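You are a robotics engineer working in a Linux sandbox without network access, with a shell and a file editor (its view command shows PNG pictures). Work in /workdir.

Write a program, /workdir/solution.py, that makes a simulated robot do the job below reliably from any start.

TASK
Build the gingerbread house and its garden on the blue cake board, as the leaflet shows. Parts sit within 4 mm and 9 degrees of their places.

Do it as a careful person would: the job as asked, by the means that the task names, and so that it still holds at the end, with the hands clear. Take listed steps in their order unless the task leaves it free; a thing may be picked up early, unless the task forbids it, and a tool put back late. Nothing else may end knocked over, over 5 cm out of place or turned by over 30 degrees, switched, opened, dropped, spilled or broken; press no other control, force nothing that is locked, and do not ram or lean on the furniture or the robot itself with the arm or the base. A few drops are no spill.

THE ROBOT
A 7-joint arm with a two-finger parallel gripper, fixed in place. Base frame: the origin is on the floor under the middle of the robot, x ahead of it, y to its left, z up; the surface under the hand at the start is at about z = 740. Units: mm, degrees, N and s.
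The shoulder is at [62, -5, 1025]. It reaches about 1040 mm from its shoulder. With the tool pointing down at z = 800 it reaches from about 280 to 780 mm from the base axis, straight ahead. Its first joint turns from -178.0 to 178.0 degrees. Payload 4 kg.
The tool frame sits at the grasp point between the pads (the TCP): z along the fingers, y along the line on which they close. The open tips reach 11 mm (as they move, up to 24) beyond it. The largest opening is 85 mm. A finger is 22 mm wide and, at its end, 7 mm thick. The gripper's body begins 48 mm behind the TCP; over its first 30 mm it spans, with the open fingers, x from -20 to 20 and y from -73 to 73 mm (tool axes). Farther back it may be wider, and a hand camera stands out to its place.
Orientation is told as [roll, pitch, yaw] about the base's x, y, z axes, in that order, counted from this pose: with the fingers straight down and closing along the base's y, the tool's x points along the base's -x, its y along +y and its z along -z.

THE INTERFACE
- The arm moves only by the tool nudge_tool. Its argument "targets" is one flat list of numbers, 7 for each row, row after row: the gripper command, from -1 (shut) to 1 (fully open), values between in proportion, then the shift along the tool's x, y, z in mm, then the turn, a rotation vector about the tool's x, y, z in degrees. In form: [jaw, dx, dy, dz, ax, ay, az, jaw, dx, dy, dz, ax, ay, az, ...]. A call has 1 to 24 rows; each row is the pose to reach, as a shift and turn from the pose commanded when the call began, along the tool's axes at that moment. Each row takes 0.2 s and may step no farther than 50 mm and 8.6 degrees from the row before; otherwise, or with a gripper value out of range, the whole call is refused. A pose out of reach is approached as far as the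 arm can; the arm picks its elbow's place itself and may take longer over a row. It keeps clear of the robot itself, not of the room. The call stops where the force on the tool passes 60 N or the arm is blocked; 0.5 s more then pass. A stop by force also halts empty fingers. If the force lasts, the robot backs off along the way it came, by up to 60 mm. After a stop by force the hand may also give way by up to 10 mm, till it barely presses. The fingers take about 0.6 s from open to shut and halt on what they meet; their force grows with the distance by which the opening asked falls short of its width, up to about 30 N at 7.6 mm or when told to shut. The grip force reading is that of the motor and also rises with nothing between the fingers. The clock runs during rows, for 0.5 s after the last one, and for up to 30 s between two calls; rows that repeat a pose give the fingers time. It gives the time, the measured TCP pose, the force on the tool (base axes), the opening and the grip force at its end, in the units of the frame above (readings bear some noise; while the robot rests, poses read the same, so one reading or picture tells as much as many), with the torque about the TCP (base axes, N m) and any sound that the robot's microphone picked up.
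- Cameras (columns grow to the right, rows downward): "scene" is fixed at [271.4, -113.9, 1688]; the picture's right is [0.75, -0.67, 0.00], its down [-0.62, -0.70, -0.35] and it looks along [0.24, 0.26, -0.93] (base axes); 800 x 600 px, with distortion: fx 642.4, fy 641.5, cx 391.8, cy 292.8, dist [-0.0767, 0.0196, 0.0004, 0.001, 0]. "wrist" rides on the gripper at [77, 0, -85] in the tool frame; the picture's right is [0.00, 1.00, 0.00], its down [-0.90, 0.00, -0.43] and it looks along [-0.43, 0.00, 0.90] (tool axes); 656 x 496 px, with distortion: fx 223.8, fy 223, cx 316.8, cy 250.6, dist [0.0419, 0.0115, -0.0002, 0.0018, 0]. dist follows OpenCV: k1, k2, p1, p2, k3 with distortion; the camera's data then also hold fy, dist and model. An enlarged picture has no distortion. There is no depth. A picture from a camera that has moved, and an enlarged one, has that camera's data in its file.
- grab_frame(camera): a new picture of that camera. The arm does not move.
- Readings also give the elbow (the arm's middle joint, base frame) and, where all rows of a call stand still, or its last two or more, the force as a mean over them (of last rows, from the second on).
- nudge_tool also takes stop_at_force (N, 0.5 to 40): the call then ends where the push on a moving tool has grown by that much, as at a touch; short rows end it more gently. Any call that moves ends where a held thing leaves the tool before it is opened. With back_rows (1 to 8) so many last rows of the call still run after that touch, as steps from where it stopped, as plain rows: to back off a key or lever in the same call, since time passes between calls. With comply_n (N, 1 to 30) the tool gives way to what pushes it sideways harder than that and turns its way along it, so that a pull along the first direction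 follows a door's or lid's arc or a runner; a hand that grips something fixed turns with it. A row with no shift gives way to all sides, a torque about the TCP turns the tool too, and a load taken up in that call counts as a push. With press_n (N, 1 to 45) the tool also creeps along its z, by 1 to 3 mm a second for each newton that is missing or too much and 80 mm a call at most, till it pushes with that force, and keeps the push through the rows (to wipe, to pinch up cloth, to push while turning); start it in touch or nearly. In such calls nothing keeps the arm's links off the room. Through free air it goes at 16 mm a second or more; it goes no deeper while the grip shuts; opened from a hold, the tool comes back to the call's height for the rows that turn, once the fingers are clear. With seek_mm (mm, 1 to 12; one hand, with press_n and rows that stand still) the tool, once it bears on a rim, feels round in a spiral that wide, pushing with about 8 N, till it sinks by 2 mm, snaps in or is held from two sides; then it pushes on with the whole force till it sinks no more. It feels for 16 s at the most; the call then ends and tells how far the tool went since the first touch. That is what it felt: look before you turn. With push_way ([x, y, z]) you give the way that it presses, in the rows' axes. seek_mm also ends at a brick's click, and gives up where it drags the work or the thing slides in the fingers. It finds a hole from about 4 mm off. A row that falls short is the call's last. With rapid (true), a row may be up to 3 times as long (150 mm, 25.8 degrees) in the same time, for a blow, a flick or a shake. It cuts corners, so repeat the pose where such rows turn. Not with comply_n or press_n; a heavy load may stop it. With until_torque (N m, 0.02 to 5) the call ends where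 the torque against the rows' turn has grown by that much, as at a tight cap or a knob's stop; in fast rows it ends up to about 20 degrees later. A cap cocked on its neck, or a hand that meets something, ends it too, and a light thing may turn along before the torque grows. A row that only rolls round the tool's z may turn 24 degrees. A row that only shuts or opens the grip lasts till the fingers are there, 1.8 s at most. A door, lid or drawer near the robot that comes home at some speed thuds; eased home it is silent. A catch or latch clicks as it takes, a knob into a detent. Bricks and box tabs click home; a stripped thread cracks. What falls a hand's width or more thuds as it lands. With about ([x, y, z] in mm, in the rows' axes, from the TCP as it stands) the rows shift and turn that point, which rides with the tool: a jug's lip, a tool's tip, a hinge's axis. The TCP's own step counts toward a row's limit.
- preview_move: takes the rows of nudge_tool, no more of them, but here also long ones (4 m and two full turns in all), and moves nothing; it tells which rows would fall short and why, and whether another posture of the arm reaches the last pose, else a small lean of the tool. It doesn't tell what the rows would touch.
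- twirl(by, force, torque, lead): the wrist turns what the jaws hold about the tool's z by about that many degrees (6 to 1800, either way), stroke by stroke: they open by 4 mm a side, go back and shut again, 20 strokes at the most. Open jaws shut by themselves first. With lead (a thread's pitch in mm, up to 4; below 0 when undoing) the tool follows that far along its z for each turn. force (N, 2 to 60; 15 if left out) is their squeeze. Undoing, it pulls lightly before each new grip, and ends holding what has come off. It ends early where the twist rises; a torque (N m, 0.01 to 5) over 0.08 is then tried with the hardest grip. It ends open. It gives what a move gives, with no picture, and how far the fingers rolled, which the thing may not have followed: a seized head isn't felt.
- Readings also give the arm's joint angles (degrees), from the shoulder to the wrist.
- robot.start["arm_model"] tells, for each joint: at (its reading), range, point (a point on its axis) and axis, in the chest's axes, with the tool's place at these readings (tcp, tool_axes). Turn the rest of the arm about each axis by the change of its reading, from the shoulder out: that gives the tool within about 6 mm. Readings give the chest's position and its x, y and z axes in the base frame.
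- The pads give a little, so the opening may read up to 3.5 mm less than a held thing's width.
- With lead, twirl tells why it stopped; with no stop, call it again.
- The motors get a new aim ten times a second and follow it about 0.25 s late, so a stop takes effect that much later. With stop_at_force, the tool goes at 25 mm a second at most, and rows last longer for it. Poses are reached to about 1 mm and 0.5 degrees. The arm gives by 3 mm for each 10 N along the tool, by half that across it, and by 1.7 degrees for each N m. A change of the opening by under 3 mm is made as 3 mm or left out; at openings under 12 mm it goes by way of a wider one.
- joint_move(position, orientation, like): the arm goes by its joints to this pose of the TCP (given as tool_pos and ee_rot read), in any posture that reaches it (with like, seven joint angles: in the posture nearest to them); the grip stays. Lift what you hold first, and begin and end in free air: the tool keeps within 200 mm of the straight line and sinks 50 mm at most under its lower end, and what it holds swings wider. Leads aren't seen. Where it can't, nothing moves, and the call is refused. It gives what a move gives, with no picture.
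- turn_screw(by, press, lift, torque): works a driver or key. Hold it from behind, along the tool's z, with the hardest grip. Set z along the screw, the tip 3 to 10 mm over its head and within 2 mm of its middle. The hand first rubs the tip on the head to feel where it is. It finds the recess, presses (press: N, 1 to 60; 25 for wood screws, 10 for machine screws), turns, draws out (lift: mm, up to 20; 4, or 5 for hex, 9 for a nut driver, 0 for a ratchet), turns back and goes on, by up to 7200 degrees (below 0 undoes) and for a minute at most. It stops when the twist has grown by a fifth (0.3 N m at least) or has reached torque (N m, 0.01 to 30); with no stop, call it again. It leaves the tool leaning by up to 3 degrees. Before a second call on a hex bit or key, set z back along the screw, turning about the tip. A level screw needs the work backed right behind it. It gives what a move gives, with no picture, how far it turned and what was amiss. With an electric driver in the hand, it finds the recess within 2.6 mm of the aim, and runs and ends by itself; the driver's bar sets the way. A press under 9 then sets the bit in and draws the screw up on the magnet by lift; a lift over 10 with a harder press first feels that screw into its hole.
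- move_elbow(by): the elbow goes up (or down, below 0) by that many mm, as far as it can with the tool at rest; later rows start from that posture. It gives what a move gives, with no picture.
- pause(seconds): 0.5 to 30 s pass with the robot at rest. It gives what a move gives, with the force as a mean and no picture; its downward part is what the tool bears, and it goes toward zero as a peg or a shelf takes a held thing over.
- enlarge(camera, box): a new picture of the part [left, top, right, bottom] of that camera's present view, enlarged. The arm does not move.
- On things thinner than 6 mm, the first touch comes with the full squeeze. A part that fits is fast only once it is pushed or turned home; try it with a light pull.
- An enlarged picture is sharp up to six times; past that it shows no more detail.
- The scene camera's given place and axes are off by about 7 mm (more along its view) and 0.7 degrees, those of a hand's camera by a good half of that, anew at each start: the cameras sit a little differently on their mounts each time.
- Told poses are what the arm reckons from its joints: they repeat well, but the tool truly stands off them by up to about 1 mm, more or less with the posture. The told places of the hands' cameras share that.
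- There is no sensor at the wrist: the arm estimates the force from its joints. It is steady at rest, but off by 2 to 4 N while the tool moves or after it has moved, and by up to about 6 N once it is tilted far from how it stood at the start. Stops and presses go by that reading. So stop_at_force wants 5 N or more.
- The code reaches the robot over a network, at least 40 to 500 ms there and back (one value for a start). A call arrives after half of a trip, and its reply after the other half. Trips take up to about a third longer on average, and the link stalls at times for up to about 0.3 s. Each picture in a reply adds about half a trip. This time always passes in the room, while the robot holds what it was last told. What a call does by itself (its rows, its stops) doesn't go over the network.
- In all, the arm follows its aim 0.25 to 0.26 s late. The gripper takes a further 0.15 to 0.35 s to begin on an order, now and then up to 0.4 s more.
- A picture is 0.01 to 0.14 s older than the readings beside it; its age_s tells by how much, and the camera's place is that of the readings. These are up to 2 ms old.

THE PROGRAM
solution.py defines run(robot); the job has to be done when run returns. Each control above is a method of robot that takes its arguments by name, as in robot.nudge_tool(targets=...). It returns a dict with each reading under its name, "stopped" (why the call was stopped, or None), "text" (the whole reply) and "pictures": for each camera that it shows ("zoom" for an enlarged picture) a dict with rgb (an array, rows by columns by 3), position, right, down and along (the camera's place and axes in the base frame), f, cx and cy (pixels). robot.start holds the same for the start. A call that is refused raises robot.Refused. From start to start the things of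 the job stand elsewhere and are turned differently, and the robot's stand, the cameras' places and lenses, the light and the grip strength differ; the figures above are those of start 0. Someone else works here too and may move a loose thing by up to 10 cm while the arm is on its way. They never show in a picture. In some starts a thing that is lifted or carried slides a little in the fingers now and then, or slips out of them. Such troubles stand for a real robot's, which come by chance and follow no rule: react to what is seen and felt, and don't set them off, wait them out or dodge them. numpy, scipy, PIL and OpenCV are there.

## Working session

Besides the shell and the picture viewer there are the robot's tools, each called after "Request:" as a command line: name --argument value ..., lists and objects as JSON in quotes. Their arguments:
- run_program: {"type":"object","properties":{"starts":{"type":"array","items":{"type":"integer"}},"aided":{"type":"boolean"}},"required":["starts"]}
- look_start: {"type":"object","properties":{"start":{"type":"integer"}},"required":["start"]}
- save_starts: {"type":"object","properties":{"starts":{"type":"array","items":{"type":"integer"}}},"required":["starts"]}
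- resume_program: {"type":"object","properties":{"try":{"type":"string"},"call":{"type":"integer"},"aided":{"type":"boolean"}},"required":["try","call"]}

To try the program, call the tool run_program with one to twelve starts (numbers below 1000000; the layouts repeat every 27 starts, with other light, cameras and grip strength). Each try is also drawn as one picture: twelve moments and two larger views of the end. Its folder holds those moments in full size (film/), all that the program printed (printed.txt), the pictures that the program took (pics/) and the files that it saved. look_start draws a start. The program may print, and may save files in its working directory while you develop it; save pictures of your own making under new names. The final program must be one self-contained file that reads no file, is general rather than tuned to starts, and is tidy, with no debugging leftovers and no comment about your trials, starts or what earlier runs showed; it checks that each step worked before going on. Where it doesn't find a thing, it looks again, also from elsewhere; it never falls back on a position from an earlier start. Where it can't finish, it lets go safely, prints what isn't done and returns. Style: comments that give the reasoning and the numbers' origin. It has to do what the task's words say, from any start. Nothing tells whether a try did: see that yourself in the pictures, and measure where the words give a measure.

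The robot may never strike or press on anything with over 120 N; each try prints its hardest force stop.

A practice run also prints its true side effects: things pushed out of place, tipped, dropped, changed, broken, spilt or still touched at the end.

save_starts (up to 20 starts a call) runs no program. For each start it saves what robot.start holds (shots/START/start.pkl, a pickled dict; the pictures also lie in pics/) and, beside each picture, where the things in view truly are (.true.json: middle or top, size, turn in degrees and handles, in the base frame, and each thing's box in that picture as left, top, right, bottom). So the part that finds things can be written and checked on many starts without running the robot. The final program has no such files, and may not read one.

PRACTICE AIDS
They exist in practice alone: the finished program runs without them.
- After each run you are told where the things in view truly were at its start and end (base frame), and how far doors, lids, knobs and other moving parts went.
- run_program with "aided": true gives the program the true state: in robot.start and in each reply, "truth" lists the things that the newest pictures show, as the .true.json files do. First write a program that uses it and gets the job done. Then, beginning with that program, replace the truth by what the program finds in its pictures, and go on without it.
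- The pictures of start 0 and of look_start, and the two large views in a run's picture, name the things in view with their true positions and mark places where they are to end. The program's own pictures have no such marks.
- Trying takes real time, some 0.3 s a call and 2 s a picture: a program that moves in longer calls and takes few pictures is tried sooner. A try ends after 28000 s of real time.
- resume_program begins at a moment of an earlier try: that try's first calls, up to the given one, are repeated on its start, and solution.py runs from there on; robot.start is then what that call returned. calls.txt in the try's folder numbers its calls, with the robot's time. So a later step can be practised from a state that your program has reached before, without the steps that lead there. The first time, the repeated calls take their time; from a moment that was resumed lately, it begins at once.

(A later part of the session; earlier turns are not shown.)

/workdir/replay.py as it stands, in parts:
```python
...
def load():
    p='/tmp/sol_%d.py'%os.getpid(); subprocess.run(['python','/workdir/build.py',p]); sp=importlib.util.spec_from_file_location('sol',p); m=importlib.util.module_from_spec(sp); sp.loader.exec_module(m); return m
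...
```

```bash
cd /workdir && cat src/h_planner.py src/i_builder.py src/z_dev.py build.py replay.py dev/ed.py; ls dev shots runs | head -120
```

```text
from g_finder import *  # DEV

# ------------------------------------------------------------------ choosing how to hold a part

STANDOFF = pose((0, 0, -45))    # where the open hand waits, from the pose of a grip
STEEPEST = 58                   # beyond this tilt the wrist would come down on the table


class Move:
    """A grip, and where the part is to go with it: a pose in the frame of a base."""

    def __init__(self, grip, base, place):
        self.grip, self.base, self.place = grip, base, place


class Planner:
    """Weighs the grips that suit both ends of a move. Costs are plain numbers, about 1
    for each thing that is rather awkward, and infinite for what can't be done."""

    def __init__(self, bench):
        self.bench, self.arm = bench, bench.arm
        self.failures = collections.Counter()

    def effort(self, tools):
        """What it costs the arm to work at these poses, stand off from them and lift."""
        tilt = angle(tools[:, :3, 2], -Z)
        # The camera should look down on the work, not along the table.
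        glance = angle(apply(tools, [(0, 0, 40)])[:, 0] - (tools @ self.arm.camera)[:, :3, 3], -Z)
        cost = np.where(tilt < STEEPEST, (tilt / 50) ** 2 + ((glance - 35).clip(0) / 25) ** 2, np.inf)
        for poses in (shifted(tools, 110 * Z), tools, shifted(tools @ STANDOFF, 30 * Z)):
            left = np.isfinite(cost)
            if left.any():
                q, reached = self.arm.chain.solve(poses[left])
                strain = (np.degrees(q[:, 6]) / 150) ** 6 + (1 + self.arm.chain.stretch(poses[left]) / 25).clip(0) ** 2
                cost[left] += np.where(reached, strain / 3, np.inf)
        return cost

    def crowding(self, part, T, grip):
        """What it costs to have the hand so near to things, with the part at T: open on its
        way in and out, and shut on its way up and down."""
        bench, tool = self.bench, T @ grip.T
        others = bench.around(part)
        opened = [between(tool, tool @ STANDOFF, share) for share in (0, 0.2, 0.45, 0.7, 1)]
        opened += [shifted(opened[-1], height * Z) for height in (20, 45, 80)]
        shut = [shifted(tool, height * Z) for height in (0, 10, 25, 50, 80)]
        hand = apply(np.array(opened), hand_points(grip.wide)).reshape(-1, 3)
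        gap = min(room(hand, others + [(part.solid, T)]),
                  room(apply(np.array(shut), hand_points(round(grip.width))).reshape(-1, 3), others))
        # Off the board and the holders, nothing is known of what lies about.
        low = hand[(hand[:, 2] < CLUTTER) & (np.linalg.norm(hand - T[:3, 3], axis=1) > 50)]
        for slab in (bench.board, bench.slotted, bench.flat):
            low = low[np.any(np.abs(apply(inv(slab.T), low)[:, :2]) > slab.solid.high[:2] + 15, 1)]
        blind = CLUTTER - low[:, 2].min(initial=CLUTTER)
        return ((5 - gap) / 2.5) ** 2 + blind / 15 if gap > 1.2 else np.inf

    def choose(self, part, start, ends, ways):
        """The cheapest (cost, grip, index of the end) to take a part from start to one of the
        ends. start is None if it is in the hand already."""
        tools = np.array([grip.T for grip in ways])
        first = np.array([grip.cost + self.failures[part, grip] for grip in ways])
        if start is not None:
            first += self.effort(start @ tools)
        pairs = [(i, j) for i in np.flatnonzero(np.isfinite(first)) for j in range(len(ends))]
        best = (np.inf, None, None)
        if not pairs:
            return best
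        bound = self.effort(np.array([ends[j] @ tools[i] for i, j in pairs])) + [first[i] for i, _ in pairs]
        at_start = lru_cache(None)(lambda i: 0.0 if start is None else self.crowding(part, start, ways[i]))
        # Crowding is slow to work out, and can only add to the cost.
        for k in np.argsort(bound):
            i, j = pairs[k]
            if bound[k] >= best[0] - 0.1:
                break
            if bound[k] + at_start(i) < best[0]:
                cost = bound[k] + at_start(i) + self.crowding(part, ends[j], ways[i])
                best = min(best, (cost, ways[i], j), key=lambda option: option[0])
        return best

    def stopovers(self, part):
        """Places to put a part down for a new grip: the middle of the flat holder, in any stance."""
        flat, others = self.bench.flat, self.bench.around(part, self.bench.flat)
        places = []
        for S in spun(part.solid.middle * [1, 1, 0], [(10, 0, 0)], 45, part.kind.stances):
            S = shifted(S, -apply(S, part.solid.skin(2)[0])[:, 2].min() * Z)
            if room(surface(part.solid, flat.T @ S), others) > 4:
                places.append(S)
        return places

    def plan(self, part):
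        """The next move for a part: to its place if one grip can do that, or else to a
        stopover from which another grip can."""
        bench, kind = self.bench, part.kind
        start, ways = (None, [bench.grip]) if bench.held else (part.T, kind.grips)
        goals = [part.goal @ flip for flip in kind.flips]
        ends = [bench.board.T @ goal for goal in goals]
        cost, grip, j = self.choose(part, start, ends, ways)
        move = Move(grip, bench.board, goals[j]) if grip else None
        # A new grip is worth about as much as 4 awkward things.
        for place in self.stopovers(part) if cost > 8 else []:
            there, grip, _ = self.choose(part, start, [bench.flat.T @ place], ways)
            if there + 4 < cost:
                total = there + 4 + self.choose(part, bench.flat.T @ place, ends, kind.grips)[0]
                if total < cost:
                    cost, move = total, Move(grip, bench.flat, place)
        if move is None:
            raise Setback("no grip can take it there")
        log("plan", part.name, cost, move.base.name, "tilts", *[angle((T @ move.grip.T)[:3, 2], -Z) for T in (part.T, move.base.T @ move.place)])  # DEV
        return move


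def room(points, things):
    """How near the points come to the table or the things, up to 5 mm."""
    return min(5.0, points[:, 2].min() - TABLE_TOP, *(solid.distance(apply(inv(T), points), 5).min() for solid, T in things))
from h_planner import *  # DEV

# ------------------------------------------------------------------ building

TOUCH = 8.0        # N; the force reading itself wanders by up to 4 N while the arm moves


class Builder:
    def __init__(self, robot):
        self.arm = Arm(robot)
        self.bench = Bench(self.arm)
        self.finder, self.planner = Finder(self.bench), Planner(self.bench)

    def take(self, part, grip):
        """Check on a part from just before it, and pick it up."""
        arm, bench = self.arm, self.bench
        arm.asked = grip.wide
        bench.travel(part.T @ grip.T @ STANDOFF)
        view = bench.look(bounds(part.solid, part.T, 15))
        ok = self.finder.confirm(part, [view])
        show("take " + part.name, [view], [(part.solid, part.T)])  # DEV
        if not ok:
            part.T = None
            raise Setback("it isn't where it was")
        tool = part.T @ grip.T
        arm.follow([tool @ STANDOFF @ pose(15 * Z), tool], 10, stop_at_force=TOUCH)
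        arm.settle(tool)
        if not arm.pinch(grip.width):
            raise Setback("the fingers didn't close on it")
        bench.held, bench.grip, bench.in_hand = part, grip, inv(grip.T)

    def aim(self, part, move, height):
        """The tool's pose that has the held part so high over its place."""
        place = move.place
        if move.base is self.bench.board and part.guides:
            # Where it has to fit other parts, it follows them as they stand, 55 mm up.
            offsets = [apply(inv(move.base.T) @ g.T, 55 * Z) - apply(g.goal, 55 * Z) for g in part.guides]
            place = shifted(place, np.mean(offsets, 0).clip(-2.5, 2.5) * part.follows)
        return shifted(move.base.T @ place, height * Z) @ inv(self.bench.in_hand)

    def sight(self, part, move):
        """Measure the held part and its place in one picture, so that the camera's errors cancel."""
        bench, finder = self.bench, self.finder
        place = move.base.T @ move.place
        view = bench.look(np.r_[bounds(part.solid, place, 25), bounds(part.solid, self.arm.T @ bench.in_hand)])
        finder.check_hold(view)
        if move.base is bench.board:
            ok = finder.check_board(view, place)
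            for guide in part.guides:
                finder.confirm(guide, [view])
            show("put " + part.name, [view], [(BOARD, bench.board.T)] + [(p.solid, p.T) for p in part.guides], bench)  # DEV
            if not ok:
                raise Setback("the board isn't where it was")

    def put(self, part, move):
        arm, bench = self.arm, self.bench
        stages = part.kind.stages
        bench.travel(self.aim(part, move, stages[0] + 12))
        self.sight(part, move)
        for height in stages:
            for _ in range(3):
                arm.follow([self.aim(part, move, height)], 10, stop_at_force=TOUCH)
                self.sight(part, move)
                distance, turn = apart(arm.T @ bench.in_hand, self.aim(part, move, height) @ bench.in_hand)
                log("off by", distance, turn)  # DEV
                if distance < 1.5 and turn < 2:
                    break
            arm.settle(self.aim(part, move, height))
        arm.follow([self.aim(part, move, 0.3)], 5, stop_at_force=TOUCH)
        self.sight(part, move)
        part.T, part.base = arm.T @ bench.in_hand, move.base
        log("seated", *part.kind.error(part.T, move.base.T @ move.place))  # DEV
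        self.let_go()
        view = bench.look(bounds(part.solid, part.T, 15))
        ok = self.finder.confirm(part, [view])
        show("left " + part.name, [view], [(part.solid, part.T)])  # DEV
        log("left", *part.kind.error(part.T, move.base.T @ move.place))  # DEV

    def let_go(self):
        arm, bench = self.arm, self.bench
        arm.jaw(bench.grip.wide)
        bench.held = None
        arm.follow([arm.T @ STANDOFF], 15)

    def build(self):
        self.finder.survey()
        for part in self.bench.parts:
            while part.base is not self.bench.board:
                move = self.planner.plan(part)
                self.take(part, move.grip)
                self.put(part, move)
        self.arm.follow([shifted(self.arm.T, 100 * Z)])


def run(robot):
    robot = Tape(robot) if type(robot).__name__ not in ("Replay", "Fake") else robot  # DEV
    builder = Builder(robot)
    _state["builder"], _state["bench"] = builder, builder.bench  # DEV
    try:
        builder.build()
    except Setback as trouble:
        print(trouble)
import json, time, os
_t0=time.process_time(); _state={'t':0,'n':0,'dir':'.'}
def _fmt(a):
    if type(a).__name__=='Fit':
        if a.T is None: return 'none'
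        e=Rotation.from_matrix(a.T[:3,:3]).as_euler('ZYX',degrees=True)
        return 'q%.2f n%d at %s ypr %s'%(a.quality,a.count,np.round(a.T[:3,3],1),np.round(e,1))+('' if a.doubt is None else ' sd %s'%np.round(a.doubt,2))
    if isinstance(a,dict) and 'tool_pos' in a:
        _state['t']=a['t']; return '%s %s o%s g%s F%s q%s %s %s'%(a['tool_pos'],a['ee_rot'],a['opening'],a['grasp_force'],a['force'],[round(x) for x in a['joint angles']],a.get('stopped') or '',a.get('heard') or '')
    if isinstance(a,np.ndarray): return str(np.round(a,2))
    if isinstance(a,(float,np.floating)): return '%.2f'%a
    return str(a)
def log(*a):
    np.set_printoptions(suppress=True,linewidth=200)
    s=' '.join(_fmt(x) for x in a)
    with open(_state['dir']+'/log.txt','a') as f: print('[%.0f/%.0f]'%(_state['t'],time.process_time()-_t0),s,file=f)
def record(view,picture,arm): _state['n']+=1; view.n=_state['n']
def show(tag,views,items,bench=None):
    if not _state.get('show'): return
    for v in views:
        im=np.ascontiguousarray((255*(v.rgb[...,::-1]/255)**.75).astype(np.uint8))
        sets=[(s,T,v,[x for i,x in enumerate(items) if i!=j],(0,255,0)) for j,(s,T) in enumerate(items)]
        if bench is not None and bench.held:
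            b=copy.copy(v); b.screens=v.screens[:1]; sets.append((*bench.screens(v.T@inv(bench.arm.camera))[1],b,items,(255,0,255)))
        for s,T,w,o,c in sets:
            if np.linalg.norm(v.project(apply(T,s.middle))-v.size/2)>2000: continue
            e=Edges(s,T,w,o)
            for uv,r in zip(v.project(apply(T,e.p)),e.rim):
                if r or c[0]: cv2.circle(im,tuple(int(x) for x in np.round(uv*8)),6,c if r else (255,255,0),-1,cv2.LINE_AA,3)
        cv2.imwrite(_state['dir']+'/%03d_%s.jpg'%(v.n,tag.replace(' ','_')),im)
def _plain(x):
    if isinstance(x,dict): return {k:_plain(v) for k,v in x.items() if k not in ('rgb','text')}
    if isinstance(x,(list,tuple)): return [_plain(v) for v in x]
    if isinstance(x,np.ndarray): return x.tolist()
    return x
class Tape:
    def __init__(s,robot):
        s.r=robot; s.start=robot.start; s.Refused=robot.Refused; s.f=open('tape.txt','w'); print(json.dumps(_plain(robot.start)),file=s.f)
    def __getattr__(s,name):
        def call(**kw):
            try: r=getattr(s.r,name)(**kw)
            except s.Refused as ex:
                print(json.dumps((name,str(ex))),file=s.f,flush=True); raise
            print(json.dumps((name,_plain(r))),file=s.f,flush=True); return r
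        return call
import sys,glob,re
final='final' in sys.argv
out=[]
for f in sorted(glob.glob('/workdir/src/*.py')):
    if f.endswith('z_dev.py') and final: continue
    L=[l for l in open(f).read().split('\n') if not (l.rstrip().endswith('# DEV') and (final or re.match(r'from \w+ import \*',l)))]
    out.append('\n'.join(L).strip('\n'))
open(sys.argv[-1] if sys.argv[-1].endswith('.py') and len(sys.argv)>1 else '/workdir/solution.py','w').write('\n\n\n'.join(out)+'\n')
import sys,pickle,os,glob,subprocess,importlib.util,traceback,json,numpy as np
def load():
    p='/tmp/sol_%d.py'%os.getpid(); subprocess.run(['python','/workdir/build.py',p]); sp=importlib.util.spec_from_file_location('sol',p); m=importlib.util.module_from_spec(sp); sp.loader.exec_module(m); return m
class End(BaseException): pass
class Replay:
    replay=True
    class Refused(Exception): pass
    def __init__(s,d,limit=10**9):
        s.f=open(d+'/tape.txt'); s.n=0; s.limit=limit
        s.pics=sorted(glob.glob(d+'/pics/*.png'),key=lambda p:int(os.path.basename(p).split('_')[0]))
        s.start=s.fill(json.loads(s.f.readline()))
    def fill(s,r):
        import cv2
        for cam,p in (r.get('pictures') or {}).items():
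            f=next((f for f in s.pics if f.endswith('_'+cam+'.png')),None)
            if f is None: raise End('pictures ended')
            s.pics.remove(f)
            for k in ('position','right','down','along','dist'):
                if k in p: p[k]=np.array(p[k])
            p['rgb']=np.ascontiguousarray(cv2.imread(f)[...,::-1])
        return r
    def __getattr__(s,name):
        def call(**kw):
            l=s.f.readline()
            if not l: raise End('tape ended')
            n,r=json.loads(l)
            s.n+=1
            if s.n>s.limit: raise End('limit')
            if n!=name: raise End('diverged at call %d: %s vs %s'%(s.n,name,n))
            if isinstance(r,str): raise s.Refused(r)
            return s.fill(r)
        return call
def truth(start):
    th=[]
    for c in ('scene','wrist'):
        for t in json.load(open(f'/workdir/shots/{start%27}/pics/000_{c}.true.json'))['things']:
            if not any(u['name']==t['name'] and u['centre']==t['centre'] for u in th): th.append(t)
    return th
def replay(d,show=True,limit=10**9,m=None):
    m=m or load(); o=d+'/re'; os.makedirs(o,exist_ok=True)
    for f in glob.glob(o+'/*'): os.remove(f)
    m._state.update(dir=o,show=show,n=0)
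    try: m.run(Replay(d,limit))
    except End as e: print(e)
    return m
if __name__=='__main__': replay(sys.argv[1].rstrip('/'),limit=int(sys.argv[2]) if len(sys.argv)>2 else 10**9)
def sub(f,a,b,n=1):
    f='/workdir/src/'+f; s=open(f).read(); assert s.count(a)>=1,(f,a); open(f,'w').write(s.replace(a,b) if n==0 else s.replace(a,b,n))
def cut(f,a,b,new):
    f='/workdir/src/'+f; s=open(f).read(); i=s.index(a); j=s.index(b,i) if b else len(s); open(f,'w').write(s[:i]+new+s[j:])
dev:
boardfit.py
boardfit2.py
boardfit3.py
cal.pkl
cal2.pkl
cmp.py
data.py
ed.py
kin.py
partfit.py
pmodels.py
poses16.pkl
rect.py
scenecal16.pkl
tools.py
xbase.py
xtra.py

runs:
003_start0
004_start3
005_start6
006_start6
007_start16
008_start16
009_start16
010_start11
010_start23
011_start19
011_start23
011_start7
012_start24
012_start4
013_start0
013_start12
013_start20
013_start22
013_start24
013_start5
014_start0
014_start12
014_start5
015_start3
015_start7
016_start3
017_start3
018_start3
019_start3
020_start16
020_start19

shots:
0
1
10
11
12
13
14
15
16
17
18
19
2
20
21
22
23
24
25
26
3
4
5
6
7
8
9
```

View /workdir/start0/pics/000_scene.png

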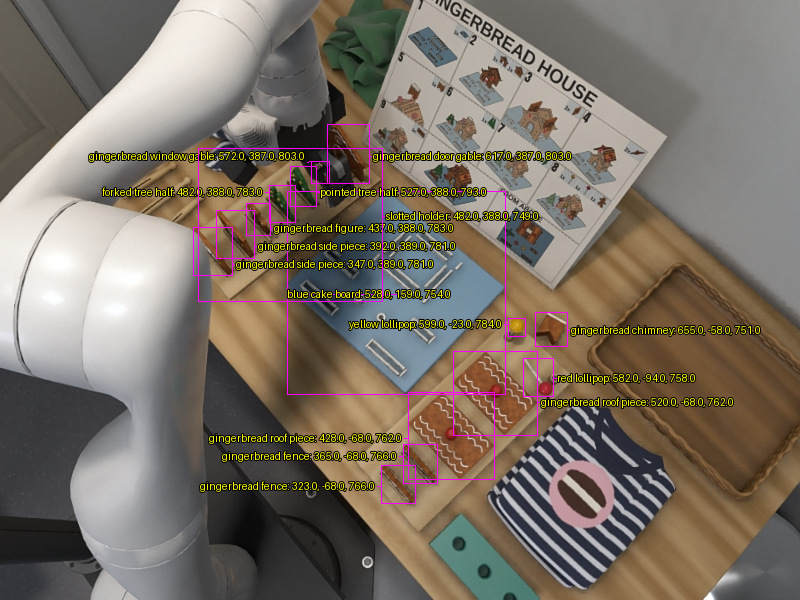

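```bash
cd /workdir && ls pics | head -50; ls runs/015_start3 runs/015_start3/pics | head -80; python - <<'E'
import json
d=json.load(open('/workdir/shots/3/pics/000_scene.true.json'))
print(d.keys())
for t in d['things']: print(t)
E
```

```text
a.png
b.png
m0.png
m1.png
m2.png
runs/015_start3:
calls.txt
film
film.png
log.txt
pics
printed.txt
solution.py
tape.txt

runs/015_start3/pics:
000_scene.json
000_scene.png
000_wrist.json
000_wrist.png
006_zoom.json
006_zoom.png
009_zoom.json
009_zoom.png
011_zoom.json
011_zoom.png
014_zoom.json
014_zoom.png
016_zoom.json
016_zoom.png
022_zoom.json
022_zoom.png
024_zoom.json
024_zoom.png
028_zoom.json
028_zoom.png
039_zoom.json
039_zoom.png
042_zoom.json
042_zoom.png
048_zoom.json
048_zoom.png
052_zoom.json
052_zoom.png
054_zoom.json
054_zoom.png
071_zoom.json
071_zoom.png
073_zoom.json
073_zoom.png
079_zoom.json
079_zoom.png
082_zoom.json
082_zoom.png
085_zoom.json
085_zoom.png
102_zoom.json
102_zoom.png
104_zoom.json
104_zoom.png
110_zoom.json
110_zoom.png
113_zoom.json
113_zoom.png
116_zoom.json
116_zoom.png
132_zoom.json
132_zoom.png
134_zoom.json
134_zoom.png
140_zoom.json
140_zoom.png
143_zoom.json
143_zoom.png
146_zoom.json
146_zoom.png
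dict_keys(['time_s', 'things'])
{'name': 'blue cake board', 'centre': [293.0, 503.0, 754.0], 'size': [260.0, 235.0, 28.0], 'yaw': -46.0, 'tilt': 0, 'foot_top_z': [740.0, 768.0], 'box': [368, 186, 503, 308]}
{'name': 'gingerbread window gable', 'centre': [161.0, 723.0, 803.0], 'size': [133.0, 7.0, 106.0], 'yaw': -44.0, 'tilt': 0, 'foot_top_z': [750.0, 856.0], 'box': [286, 185, 352, 208]}
{'name': 'gingerbread door gable', 'centre': [192.0, 755.0, 803.0], 'size': [133.0, 7.0, 106.0], 'yaw': -44.0, 'tilt': 0, 'foot_top_z': [750.0, 856.0], 'box': [289, 163, 354, 189]}
{'name': 'gingerbread side piece', 'centre': [3.0, 562.0, 781.0], 'size': [69.0, 7.0, 62.0], 'yaw': -44.0, 'tilt': 0, 'foot_top_z': [750.0, 812.0], 'box': [287, 302, 326, 312]}
{'name': 'gingerbread side piece', 'centre': [35.0, 594.0, 781.0], 'size': [69.0, 7.0, 62.0], 'yaw': -44.0, 'tilt': 0, 'foot_top_z': [750.0, 812.0], 'box': [290, 279, 329, 290]}
{'name': 'gingerbread roof piece', 'centre': [421.0, 325.0, 762.0], 'size': [69.0, 108.0, 25.0], 'yaw': 45.0, 'tilt': 0, 'foot_top_z': [750.0, 775.0], 'box': [511, 253, 566, 291]}
{'name': 'gingerbread roof piece', 'centre': [486.0, 390.0, 762.0], 'size': [69.0, 108.0, 25.0], 'yaw': 45.0, 'tilt': 0, 'foot_top_z': [750.0, 775.0], 'box': [515, 211, 568, 249]}
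{'name': 'gingerbread chimney', 'centre': [542.0, 446.0, 768.0], 'size': [32.0, 22.0, 36.0], 'yaw': -45.0, 'tilt': 0, 'foot_top_z': [750.0, 786.0], 'box': [535, 184, 556, 201]}
{'name': 'forked tree half', 'centre': [98.0, 659.0, 783.0], 'size': [58.0, 7.0, 66.0], 'yaw': -44.0, 'tilt': 0, 'foot_top_z': [750.0, 816.0], 'box': [303, 235, 331, 247]}
{'name': 'pointed tree half', 'centre': [129.0, 691.0, 793.0], 'size': [58.0, 7.0, 86.0], 'yaw': -44.0, 'tilt': 0, 'foot_top_z': [750.0, 836.0], 'box': [305, 211, 334, 227]}
{'name': 'gingerbread figure', 'centre': [66.0, 626.0, 783.0], 'size': [50.0, 7.0, 67.0], 'yaw': -44.0, 'tilt': 0, 'foot_top_z': [750.0, 817.0], 'box': [299, 257, 324, 268]}
{'name': 'red lollipop', 'centre': [574.0, 411.0, 784.0], 'size': [22.0, 22.0, 67.0], 'yaw': -45.0, 'tilt': 3, 'foot_top_z': [749.0, 818.0], 'box': [564, 183, 581, 197]}
{'name': 'yellow lollipop', 'centre': [511.0, 479.0, 784.0], 'size': [22.0, 22.0, 67.0], 'yaw': -45.0, 'tilt': 3, 'foot_top_z': [749.0, 818.0], 'box': [521, 177, 535, 192]}
{'name': 'gingerbread fence', 'centre': [347.0, 251.0, 766.0], 'size': [64.0, 7.0, 33.0], 'yaw': -45.0, 'tilt': 0, 'foot_top_z': [750.0, 783.0], 'box': [520, 317, 555, 326]}
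{'name': 'gingerbread fence', 'centre': [377.0, 281.0, 766.0], 'size': [64.0, 7.0, 33.0], 'yaw': -45.0, 'tilt': 0, 'foot_top_z': [750.0, 783.0], 'box': [521, 296, 556, 305]}
{'name': 'peg block', 'centre': [467.0, 142.0, 760.0], 'size': [150.0, 60.0, 40.0], 'yaw': -45.0, 'tilt': 0, 'foot_top_z': [740.0, 780.0], 'box': [575, 307, 656, 347]}
```

```bash
cd /workdir && grep -v "   arm" runs/015_start3/log.txt | cut -c1-210 | head -120
```

```text
[16/4] board q0.91 n6381 at [289.2 501.5 753.2] ypr [-46.  -0.  -0.] sd [1.14 1.14 0.29 0.03 0.03 0.02]
[16/6] slotted holder q0.81 n2598 at [ 94.7 656.5 750.2] ypr [45.1 -0.   0. ] sd [1.39 1.4  0.29 0.03 0.03 0.06]
[16/7] flat holder q0.67 n1959 at [441.9 346.4 750.1] ypr [44.5  0.   0. ] sd [1.18 1.22 0.29 0.03 0.03 0.07]
[49/8] calibrated q0.96 n1564 at [292.7 503.1 752.9] ypr [-45.6   0.    0. ] sd [0.16 0.16 0.28 0.03 0.03 0.09] [ 1.02 -3.06  2.75  0.19  0.29 -0.39]
[49/8] calibrated q0.96 n1587 at [292.7 503.1 752.9] ypr [-45.6   0.    0. ] sd [0.16 0.16 0.28 0.03 0.03 0.09] [-0.03  0.01  0.02  0.    0.01 -0.01]
[49/10] calibrated q0.84 n14865 at [292.9 503.6 753. ] ypr [-45.7   0.   -0. ] sd [0.15 0.15 0.28 0.02 0.02 0.07] [-0.58 -1.19 -0.7  -0.13 -0.    0.12]
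[49/11] calibrated q0.84 n14865 at [292.9 503.6 753. ] ypr [-45.7   0.   -0. ] sd [0.15 0.15 0.28 0.02 0.02 0.07] [ 0.   -0.02 -0.   -0.   -0.    0.  ]
[49/12] slotted holder q0.80 n2599 at [ 97.4 659.4 750.2] ypr [45.5 -0.   0. ] sd [0.43 0.44 0.25 0.03 0.03 0.06]
[49/12] flat holder q0.67 n1958 at [446.5 350.  750.1] ypr [44.9  0.   0. ] sd [0.4  0.39 0.26 0.03 0.03 0.06]
[49/12] confirm window gable q0.98 n366 at [161.1 724.9 749.9] ypr [135.4   0.1  -0.5] sd [0.52 0.5  0.58 0.2  0.27 0.16]
[49/12] confirm door gable q0.84 n402 at [192.5 756.8 749.7] ypr [135.3   0.2  -0.2] sd [0.53 0.54 0.58 0.29 0.26 0.19]
[49/12] confirm left side piece q0.84 n251 at [  2.9 562.8 750.1] ypr [136.4   0.1   0.1] sd [0.7  0.46 0.67 0.36 0.58 0.28]
[49/12] confirm right side piece q0.95 n233 at [ 34.6 595.2 750.1] ypr [135.8   0.   -0.2] sd [0.69 0.45 0.66 0.37 0.6  0.27]
[49/12] confirm left roof q0.73 n594 at [421.5 325.4 750.5] ypr [45.  -0.1  0.8] sd [0.43 0.43 0.56 0.45 0.61 0.3 ]
[49/12] confirm right roof q0.80 n558 at [486.7 390.9 749.9] ypr [45.   0.   0.5] sd [0.47 0.46 0.59 0.45 0.59 0.28]
[49/12] confirm chimney q0.88 n334 at [542.  445.9 750.3] ypr [134.9   0.2   0.1] sd [0.48 0.54 0.64 0.51 0.52 0.71]
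[49/12] confirm forked tree half q0.86 n273 at [ 97.3 659.7 750.1] ypr [135.3  -0.2  -0.4] sd [0.56 0.48 0.65 0.43 0.45 0.62]
[49/12] confirm pointed tree half q0.85 n332 at [129.2 691.5 750. ] ypr [134.5  -0.1  -0.3] sd [0.56 0.5  0.64 0.34 0.35 0.68]
[49/12] confirm red lollipop q0.99 n150 at [575.6 410.9 807.2] ypr [44.9 -0.2  1.8] sd [0.72 0.64 0.89 1.   1.31 3.  ]
[49/12] confirm yellow lollipop q0.69 n164 at [511.4 478.5 806.7] ypr [44.9  2.4  2.2] sd [0.74 0.5  0.89 0.79 1.35 3.  ]
[49/13] confirm figure q0.82 n276 at [ 65.2 626.7 750.2] ypr [135.6  -0.2   0.7] sd [0.59 0.45 0.66 0.38 0.56 0.54]
[49/13] confirm left fence q0.72 n112 at [347.4 251.4 750.2] ypr [135.   0.   0.] sd [0.65 0.6  0.69 0.68 0.69 0.67]
[49/13] confirm right fence q0.95 n166 at [376.9 281.  750.1] ypr [134.7  -0.    0.2] sd [0.62 0.46 0.67 0.64 0.68 0.42]
[49/13] plan window gable 1.07 board tilts 29.91 30.01
[60/13] confirm window gable q1.00 n182 at [160.8 722.6 749.8] ypr [135.6   0.2  -0.2] sd [0.34 0.15 0.59 0.27 0.52 0.11]
[69/13] pinch 7.00 0.10 6.80 1.70
[71/13] pinch 7.00 0.45 6.80 3.80
[76/13] hold q1.00 n124 [-0.95 -0.66  0.71  0.17  0.17  0.01] [0.91 0.1  1.12 0.22 1.33 0.15]
[76/13] board q0.89 n1578 at [291.6 501.8 752.9] ypr [-45.6   0.   -0. ] sd [0.1  0.1  0.14 0.03 0.03 0.04]
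[78/13] hold q1.00 n121 [-1.26 -0.68  1.23  0.23  0.19  0.02] [0.89 0.11 1.14 0.23 1.31 0.15]
[78/13] board q0.83 n1561 at [291.8 501.9 753.1] ypr [-45.6   0.    0. ] sd [0.1  0.1  0.13 0.03 0.03 0.04]
[78/13] off by 0.96 0.37
[85/13] hold q1.00 n121 [-1.29 -0.74  1.54  0.3  -0.3   0.06] [0.87 0.11 1.05 0.23 1.16 0.15]
[85/14] board q0.83 n1560 at [291.7 502.1 753.1] ypr [-45.7   0.    0. ] sd [0.1  0.1  0.13 0.03 0.03 0.04]
[85/14] seated 0.75 0.65
[89/14] confirm window gable q1.00 n182 at [358.5 565.5 753.2] ypr [134.6   0.6  -0. ] sd [0.37 0.16 0.6  0.27 0.5  0.12]
[89/14] left 0.73 0.66
[89/14] plan door gable 2.54 board tilts 44.81 45.00
[94/14] confirm door gable q1.00 n182 at [192.  754.1 749.6] ypr [135.6   0.1   0.1] sd [0.46 0.15 0.62 0.26 0.59 0.1 ]
[102/14] pinch 7.00 0.10 7.60 0.10
[105/14] pinch 7.00 0.45 7.30 0.50
[108/14] pinch 7.00 0.60 7.30 0.90
[110/14] pinch 7.00 0.70 7.30 2.70
[114/14] hold q0.96 n132 [ 0.08 -0.69  0.02 -0.25 -0.08  0.09] [0.65 0.09 0.64 0.18 0.58 0.18]
[114/14] board q0.87 n927 at [293.1 501.9 753. ] ypr [-45.7  -0.    0. ] sd [0.11 0.09 0.15 0.03 0.03 0.05]
[117/14] hold q1.00 n130 [ 0.11 -0.75  0.04 -0.4  -0.05  0.13] [0.63 0.09 0.63 0.18 0.58 0.18]
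[117/14] board q0.89 n983 at [292.6 501.9 752.9] ypr [-45.7  -0.    0. ] sd [0.09 0.08 0.14 0.03 0.03 0.05]
[117/14] off by 0.91 0.33
[124/14] hold q0.98 n130 [-0.32 -0.79  0.54 -0.39 -0.73  0.08] [0.84 0.09 0.82 0.18 0.72 0.18]
[124/15] board q0.91 n1024 at [292.5 502.  753. ] ypr [-45.7   0.    0. ] sd [0.08 0.08 0.13 0.03 0.03 0.05]
[124/15] seated 0.91 0.74
[128/15] confirm door gable q0.98 n182 at [302.9 510.4 752.7] ypr [134.4   0.9   0.1] sd [0.39 0.15 0.64 0.26 0.62 0.11]
[128/15] left 0.64 0.86
[128/15] plan left side piece 0.00 board tilts 0.19 0.00
[133/15] confirm left side piece q0.91 n182 at [  3.4 562.  750.1] ypr [135.5  -0.1  -0.5] sd [0.4  0.13 0.55 0.22 0.48 0.19]
[142/15] pinch 7.00 0.10 7.60 0.10
[145/15] pinch 7.00 0.45 7.30 0.10
[147/15] pinch 7.00 0.60 6.80 1.10
[150/15] pinch 7.00 0.70 6.80 3.10
[157/15] hold q0.94 n120 [-0.66 -0.6   0.12 -0.27  0.33 -0.06] [0.58 0.16 1.15 0.17 0.61 0.26]
[157/15] board q0.77 n1043 at [292.7 503.6 753.4] ypr [-45.7  -0.   -0. ] sd [0.08 0.08 0.11 0.03 0.03 0.04]
[157/15] confirm window gable q0.86 n160 at [358.8 566.8 753. ] ypr [134.6   0.1   0. ] sd [0.31 0.17 0.57 0.21 0.37 0.13]
[157/15] confirm door gable q0.69 n163 at [302.  511.4 753.1] ypr [134.4   0.2  -0. ] sd [0.28 0.4  0.54 0.34 0.28 0.32]
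[159/15] hold q0.94 n120 [-0.84 -0.64  0.52 -0.44  0.43 -0.05] [0.55 0.15 1.13 0.17 0.56 0.26]
[159/16] board q0.74 n928 at [292.7 503.7 753.5] ypr [-45.7  -0.   -0. ] sd [0.08 0.07 0.12 0.03 0.03 0.04]
[159/16] confirm window gable q0.85 n158 at [358.6 566.7 752.9] ypr [134.6  -0.   -0. ] sd [0.3  0.17 0.55 0.21 0.37 0.12]
[159/16] confirm door gable q0.71 n154 at [301.5 511.3 753.5] ypr [134.9   0.1  -0.1] sd [0.29 0.58 0.55 0.35 0.28 0.47]
[159/16] off by 0.83 0.47
[169/16] hold q0.93 n30 [-1.09 -0.45  0.12 -0.43 -0.19 -0.02] [1.33 0.17 1.06 0.3  2.14 0.29]
[169/16] board q0.67 n428 at [292.7 503.5 753.4] ypr [-45.6  -0.   -0. ] sd [0.1  0.1  0.14 0.03 0.03 0.07]
[169/16] confirm window gable q0.91 n122 at [358.1 567.1 753. ] ypr [135.    0.2  -0.2] sd [0.21 0.19 0.52 0.29 0.32 0.24]
[169/16] confirm door gable q0.78 n55 at [301.2 509.5 754.1] ypr [135.4   0.2   0.1] sd [0.73 1.16 0.48 0.61 0.6  0.72]
[169/16] seated 2.93 1.05
[173/16] confirm left side piece q0.95 n94 at [298.1 569.9 753.6] ypr [44.6  1.  -0.4] sd [0.72 0.38 0.66 0.69 0.7  0.26]
[173/16] left 1.97 1.08
[173/16] plan right side piece 0.00 board tilts 0.16 0.00
[179/16] confirm right side piece q0.96 n182 at [ 34.2 593.9 750.3] ypr [135.5  -0.1   0. ] sd [0.37 0.12 0.57 0.22 0.51 0.18]
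[188/16] pinch 7.00 0.10 7.60 0.00
[190/16] pinch 7.00 0.45 7.30 0.10
[193/16] pinch 7.00 0.60 7.30 1.40
[196/16] pinch 7.00 0.70 6.80 3.40
[203/16] hold q0.92 n120 [-0.19 -0.56  0.65 -0.08 -0.02 -0.07] [0.57 0.16 1.14 0.17 0.63 0.27]
[203/16] board q0.79 n999 at [292.4 504.  753.4] ypr [-45.6  -0.   -0. ] sd [0.08 0.09 0.12 0.03 0.03 0.04]
[203/16] confirm window gable q0.85 n160 at [358.2 567.3 752.8] ypr [134.8   0.4  -0. ] sd [0.3  0.17 0.56 0.21 0.38 0.13]
[203/16] confirm door gable q0.57 n134 at [301.4 512.1 753.9] ypr [134.5   0.2   0.3] sd [0.26 0.36 0.47 0.42 0.31 0.28]
[206/17] hold q0.95 n120 [-0.33 -0.57  0.99 -0.18 -0.   -0.03] [0.56 0.15 1.15 0.16 0.59 0.27]
[206/17] board q0.78 n875 at [292.6 503.9 753.4] ypr [-45.6  -0.   -0. ] sd [0.07 0.09 0.12 0.03 0.03 0.04]
[206/17] confirm window gable q0.90 n155 at [358.2 567.2 752.9] ypr [134.8   0.5  -0.1] sd [0.29 0.16 0.54 0.21 0.34 0.12]
[206/17] confirm door gable q0.55 n119 at [301.4 512.  753.9] ypr [134.4   0.2   0.3] sd [0.35 0.68 0.6  0.51 0.3  0.5 ]
[206/17] off by 1.31 0.27
[215/17] hold q0.90 n30 [-0.69 -0.69  0.39 -0.19 -0.77 -0.05] [1.33 0.2  1.12 0.3  2.27 0.29]
[215/17] board q0.62 n454 at [292.3 503.7 753.4] ypr [-45.5   0.   -0. ] sd [0.09 0.09 0.14 0.03 0.03 0.07]
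[215/17] confirm window gable q0.86 n124 at [357.4 567.3 752.9] ypr [134.9   0.   -0.3] sd [0.21 0.2  0.6  0.32 0.38 0.26]
[215/17] confirm door gable q0.36 n44 at [299.7 512.3 754.2] ypr [134.4   0.1   0.3] sd [0.81 1.23 0.54 0.68 0.62 0.9 ]
[215/17] seated 2.07 0.80
[219/17] confirm right side piece q0.99 n93 at [359.7 508.6 754.3] ypr [44.9  0.8 -0.1] sd [0.76 0.38 0.66 0.69 0.7  0.27]
[219/17] left 1.53 0.90
[219/18] plan left roof 2.12 board tilts 14.40 32.77
[224/18] confirm left roof q0.95 n230 at [421.9 326.2 750.2] ypr [45.1  0.1  0.1] sd [0.12 0.17 0.35 0.43 0.51 0.16]
[234/18] pinch 18 0.10 17.60 0.00
[236/18] pinch 18 0.45 17.60 0.00
[239/18] pinch 18 0.60 17.60 0.00
[242/18] pinch 18 0.70 17.60 0.10
[244/18] pinch 18 0.80 17.60 1.70
[247/18] pinch 18 0.90 17.60 0.40
```

```bash
cd /workdir && for d in runs/003_start0 runs/004_start3 runs/005_start6 runs/007_start16 runs/012_start4; do echo $d; ls $d/pics | grep png | tr '\n' ' ' | cut -c1-300; echo; done; cat dev/rect.py | head -30; cat mosaic.py
```

```text
runs/003_start0
000_scene.png 000_wrist.png 001_zoom.png 002_zoom.png 003_zoom.png 004_zoom.png 005_zoom.png 006_zoom.png 007_zoom.png 008_zoom.png 009_zoom.png 010_zoom.png 

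runs/004_start3
000_scene.png 000_wrist.png 001_zoom.png 002_zoom.png 003_zoom.png 004_zoom.png 005_zoom.png 006_zoom.png 007_zoom.png 008_zoom.png 009_zoom.png 

runs/005_start6
000_scene.png 000_wrist.png 002_zoom.png 004_zoom.png 005_zoom.png 006_zoom.png 008_zoom.png 009_zoom.png 011_zoom.png 012_zoom.png 013_zoom.png 014_zoom.png 015_zoom.png 018_zoom.png 019_zoom.png 021_zoom.png 022_zoom.png 023_zoom.png 025_zoom.png 028_zoom.png 

runs/007_start16
000_scene.png 000_wrist.png 001_zoom.png 002_zoom.png 006_zoom.png 009_zoom.png 012_zoom.png 015_zoom.png 018_zoom.png 022_zoom.png 024_zoom.png 027_zoom.png 030_zoom.png 033_zoom.png 035_zoom.png 038_zoom.png 041_zoom.png 044_zoom.png 046_zoom.png 049_zoom.png 052_zoom.png 055_zoom.png 057_zoom.png

runs/012_start4
000_scene.png 000_wrist.png 005_zoom.png 007_zoom.png 009_zoom.png 012_zoom.png 014_zoom.png 018_zoom.png 021_zoom.png 024_zoom.png 028_zoom.png 030_zoom.png 033_zoom.png 035_zoom.png 038_zoom.png 

import sys,pickle,cv2,numpy as np
sys.path.insert(0,'/workdir/src')
from a_geom import *
def camT(p):
    T=np.eye(4); T[:3,:3]=Rotation.from_matrix(np.array([p['right'],p['down'],p['along']]).T).as_matrix(); T[:3,3]=p['position']; return T
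def rect(p,C,F,x0,x1,y0,y1,res,grid=10,z=0):
    # plane = frame F's x-y at height z; image y up
    xs=np.arange(x0,x1,res); ys=np.arange(y1,y0,-res); G=np.stack([*np.meshgrid(xs,ys),np.full((len(ys),len(xs)),z)],-1)
    v=apply(inv(C)@F,G.reshape(-1,3)).reshape(G.shape); u=(p['f']*v[...,:2]/v[...,2:]+[p['cx'],p['cy']]).astype(np.float32)
    im=cv2.remap(np.ascontiguousarray(p['rgb'][...,::-1]),u[...,0],u[...,1],cv2.INTER_CUBIC)
    if grid:
        o=im.copy()
        for x in np.arange(np.ceil(x0/grid)*grid,x1,grid):
            c=int(round((x-x0)/res)); cv2.line(o,(c,0),(c,9999),(0,255,255),1); cv2.putText(im,'%d'%x,(c+2,12),0,.4,(0,0,0),1);cv2.putText(o,'%d'%x,(c+2,12),0,.4,(0,0,0),1)
        for y in np.arange(np.ceil(y0/grid)*grid,y1,grid):
            c=int(round((y1-y)/res)); cv2.line(o,(0,c),(9999,c),(0,255,255),1); cv2.putText(im,'%d'%y,(2,c-2),0,.4,(0,0,0),1);cv2.putText(o,'%d'%y,(2,c-2),0,.4,(0,0,0),1)
        im=cv2.addWeighted(im,.65,o,.35,0)
    return im
import sys,cv2,numpy as np
out=sys.argv[1]; cols=int(sys.argv[2]); w=int(sys.argv[3]); fs=sys.argv[4:]
ims=[]
for f in fs:
    im=cv2.imread(f); h=w*3//4
    s=min(w/im.shape[1],h/im.shape[0]); im=cv2.resize(im,None,fx=s,fy=s,interpolation=cv2.INTER_AREA if s<1 else cv2.INTER_CUBIC)
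    c=np.zeros((h,w,3),np.uint8); c[:im.shape[0],:im.shape[1]]=im[:h,:w]
    cv2.putText(c,f.split('/')[-1][:-4],(5,15),0,.5,(0,255,255),1); ims.append(c)
while len(ims)%cols: ims.append(np.zeros_like(ims[0]))
cv2.imwrite(out,np.vstack([np.hstack(ims[i:i+cols]) for i in range(0,len(ims),cols)]))
```

```bash
cd /workdir && python mosaic.py /tmp/m.png 5 320 runs/003_start0/pics/00[1-9]_zoom.png runs/003_start0/pics/010_zoom.png runs/004_start3/pics/00[1-9]_zoom.png runs/007_start16/pics/001_zoom.png
```

```text
(no output)
```

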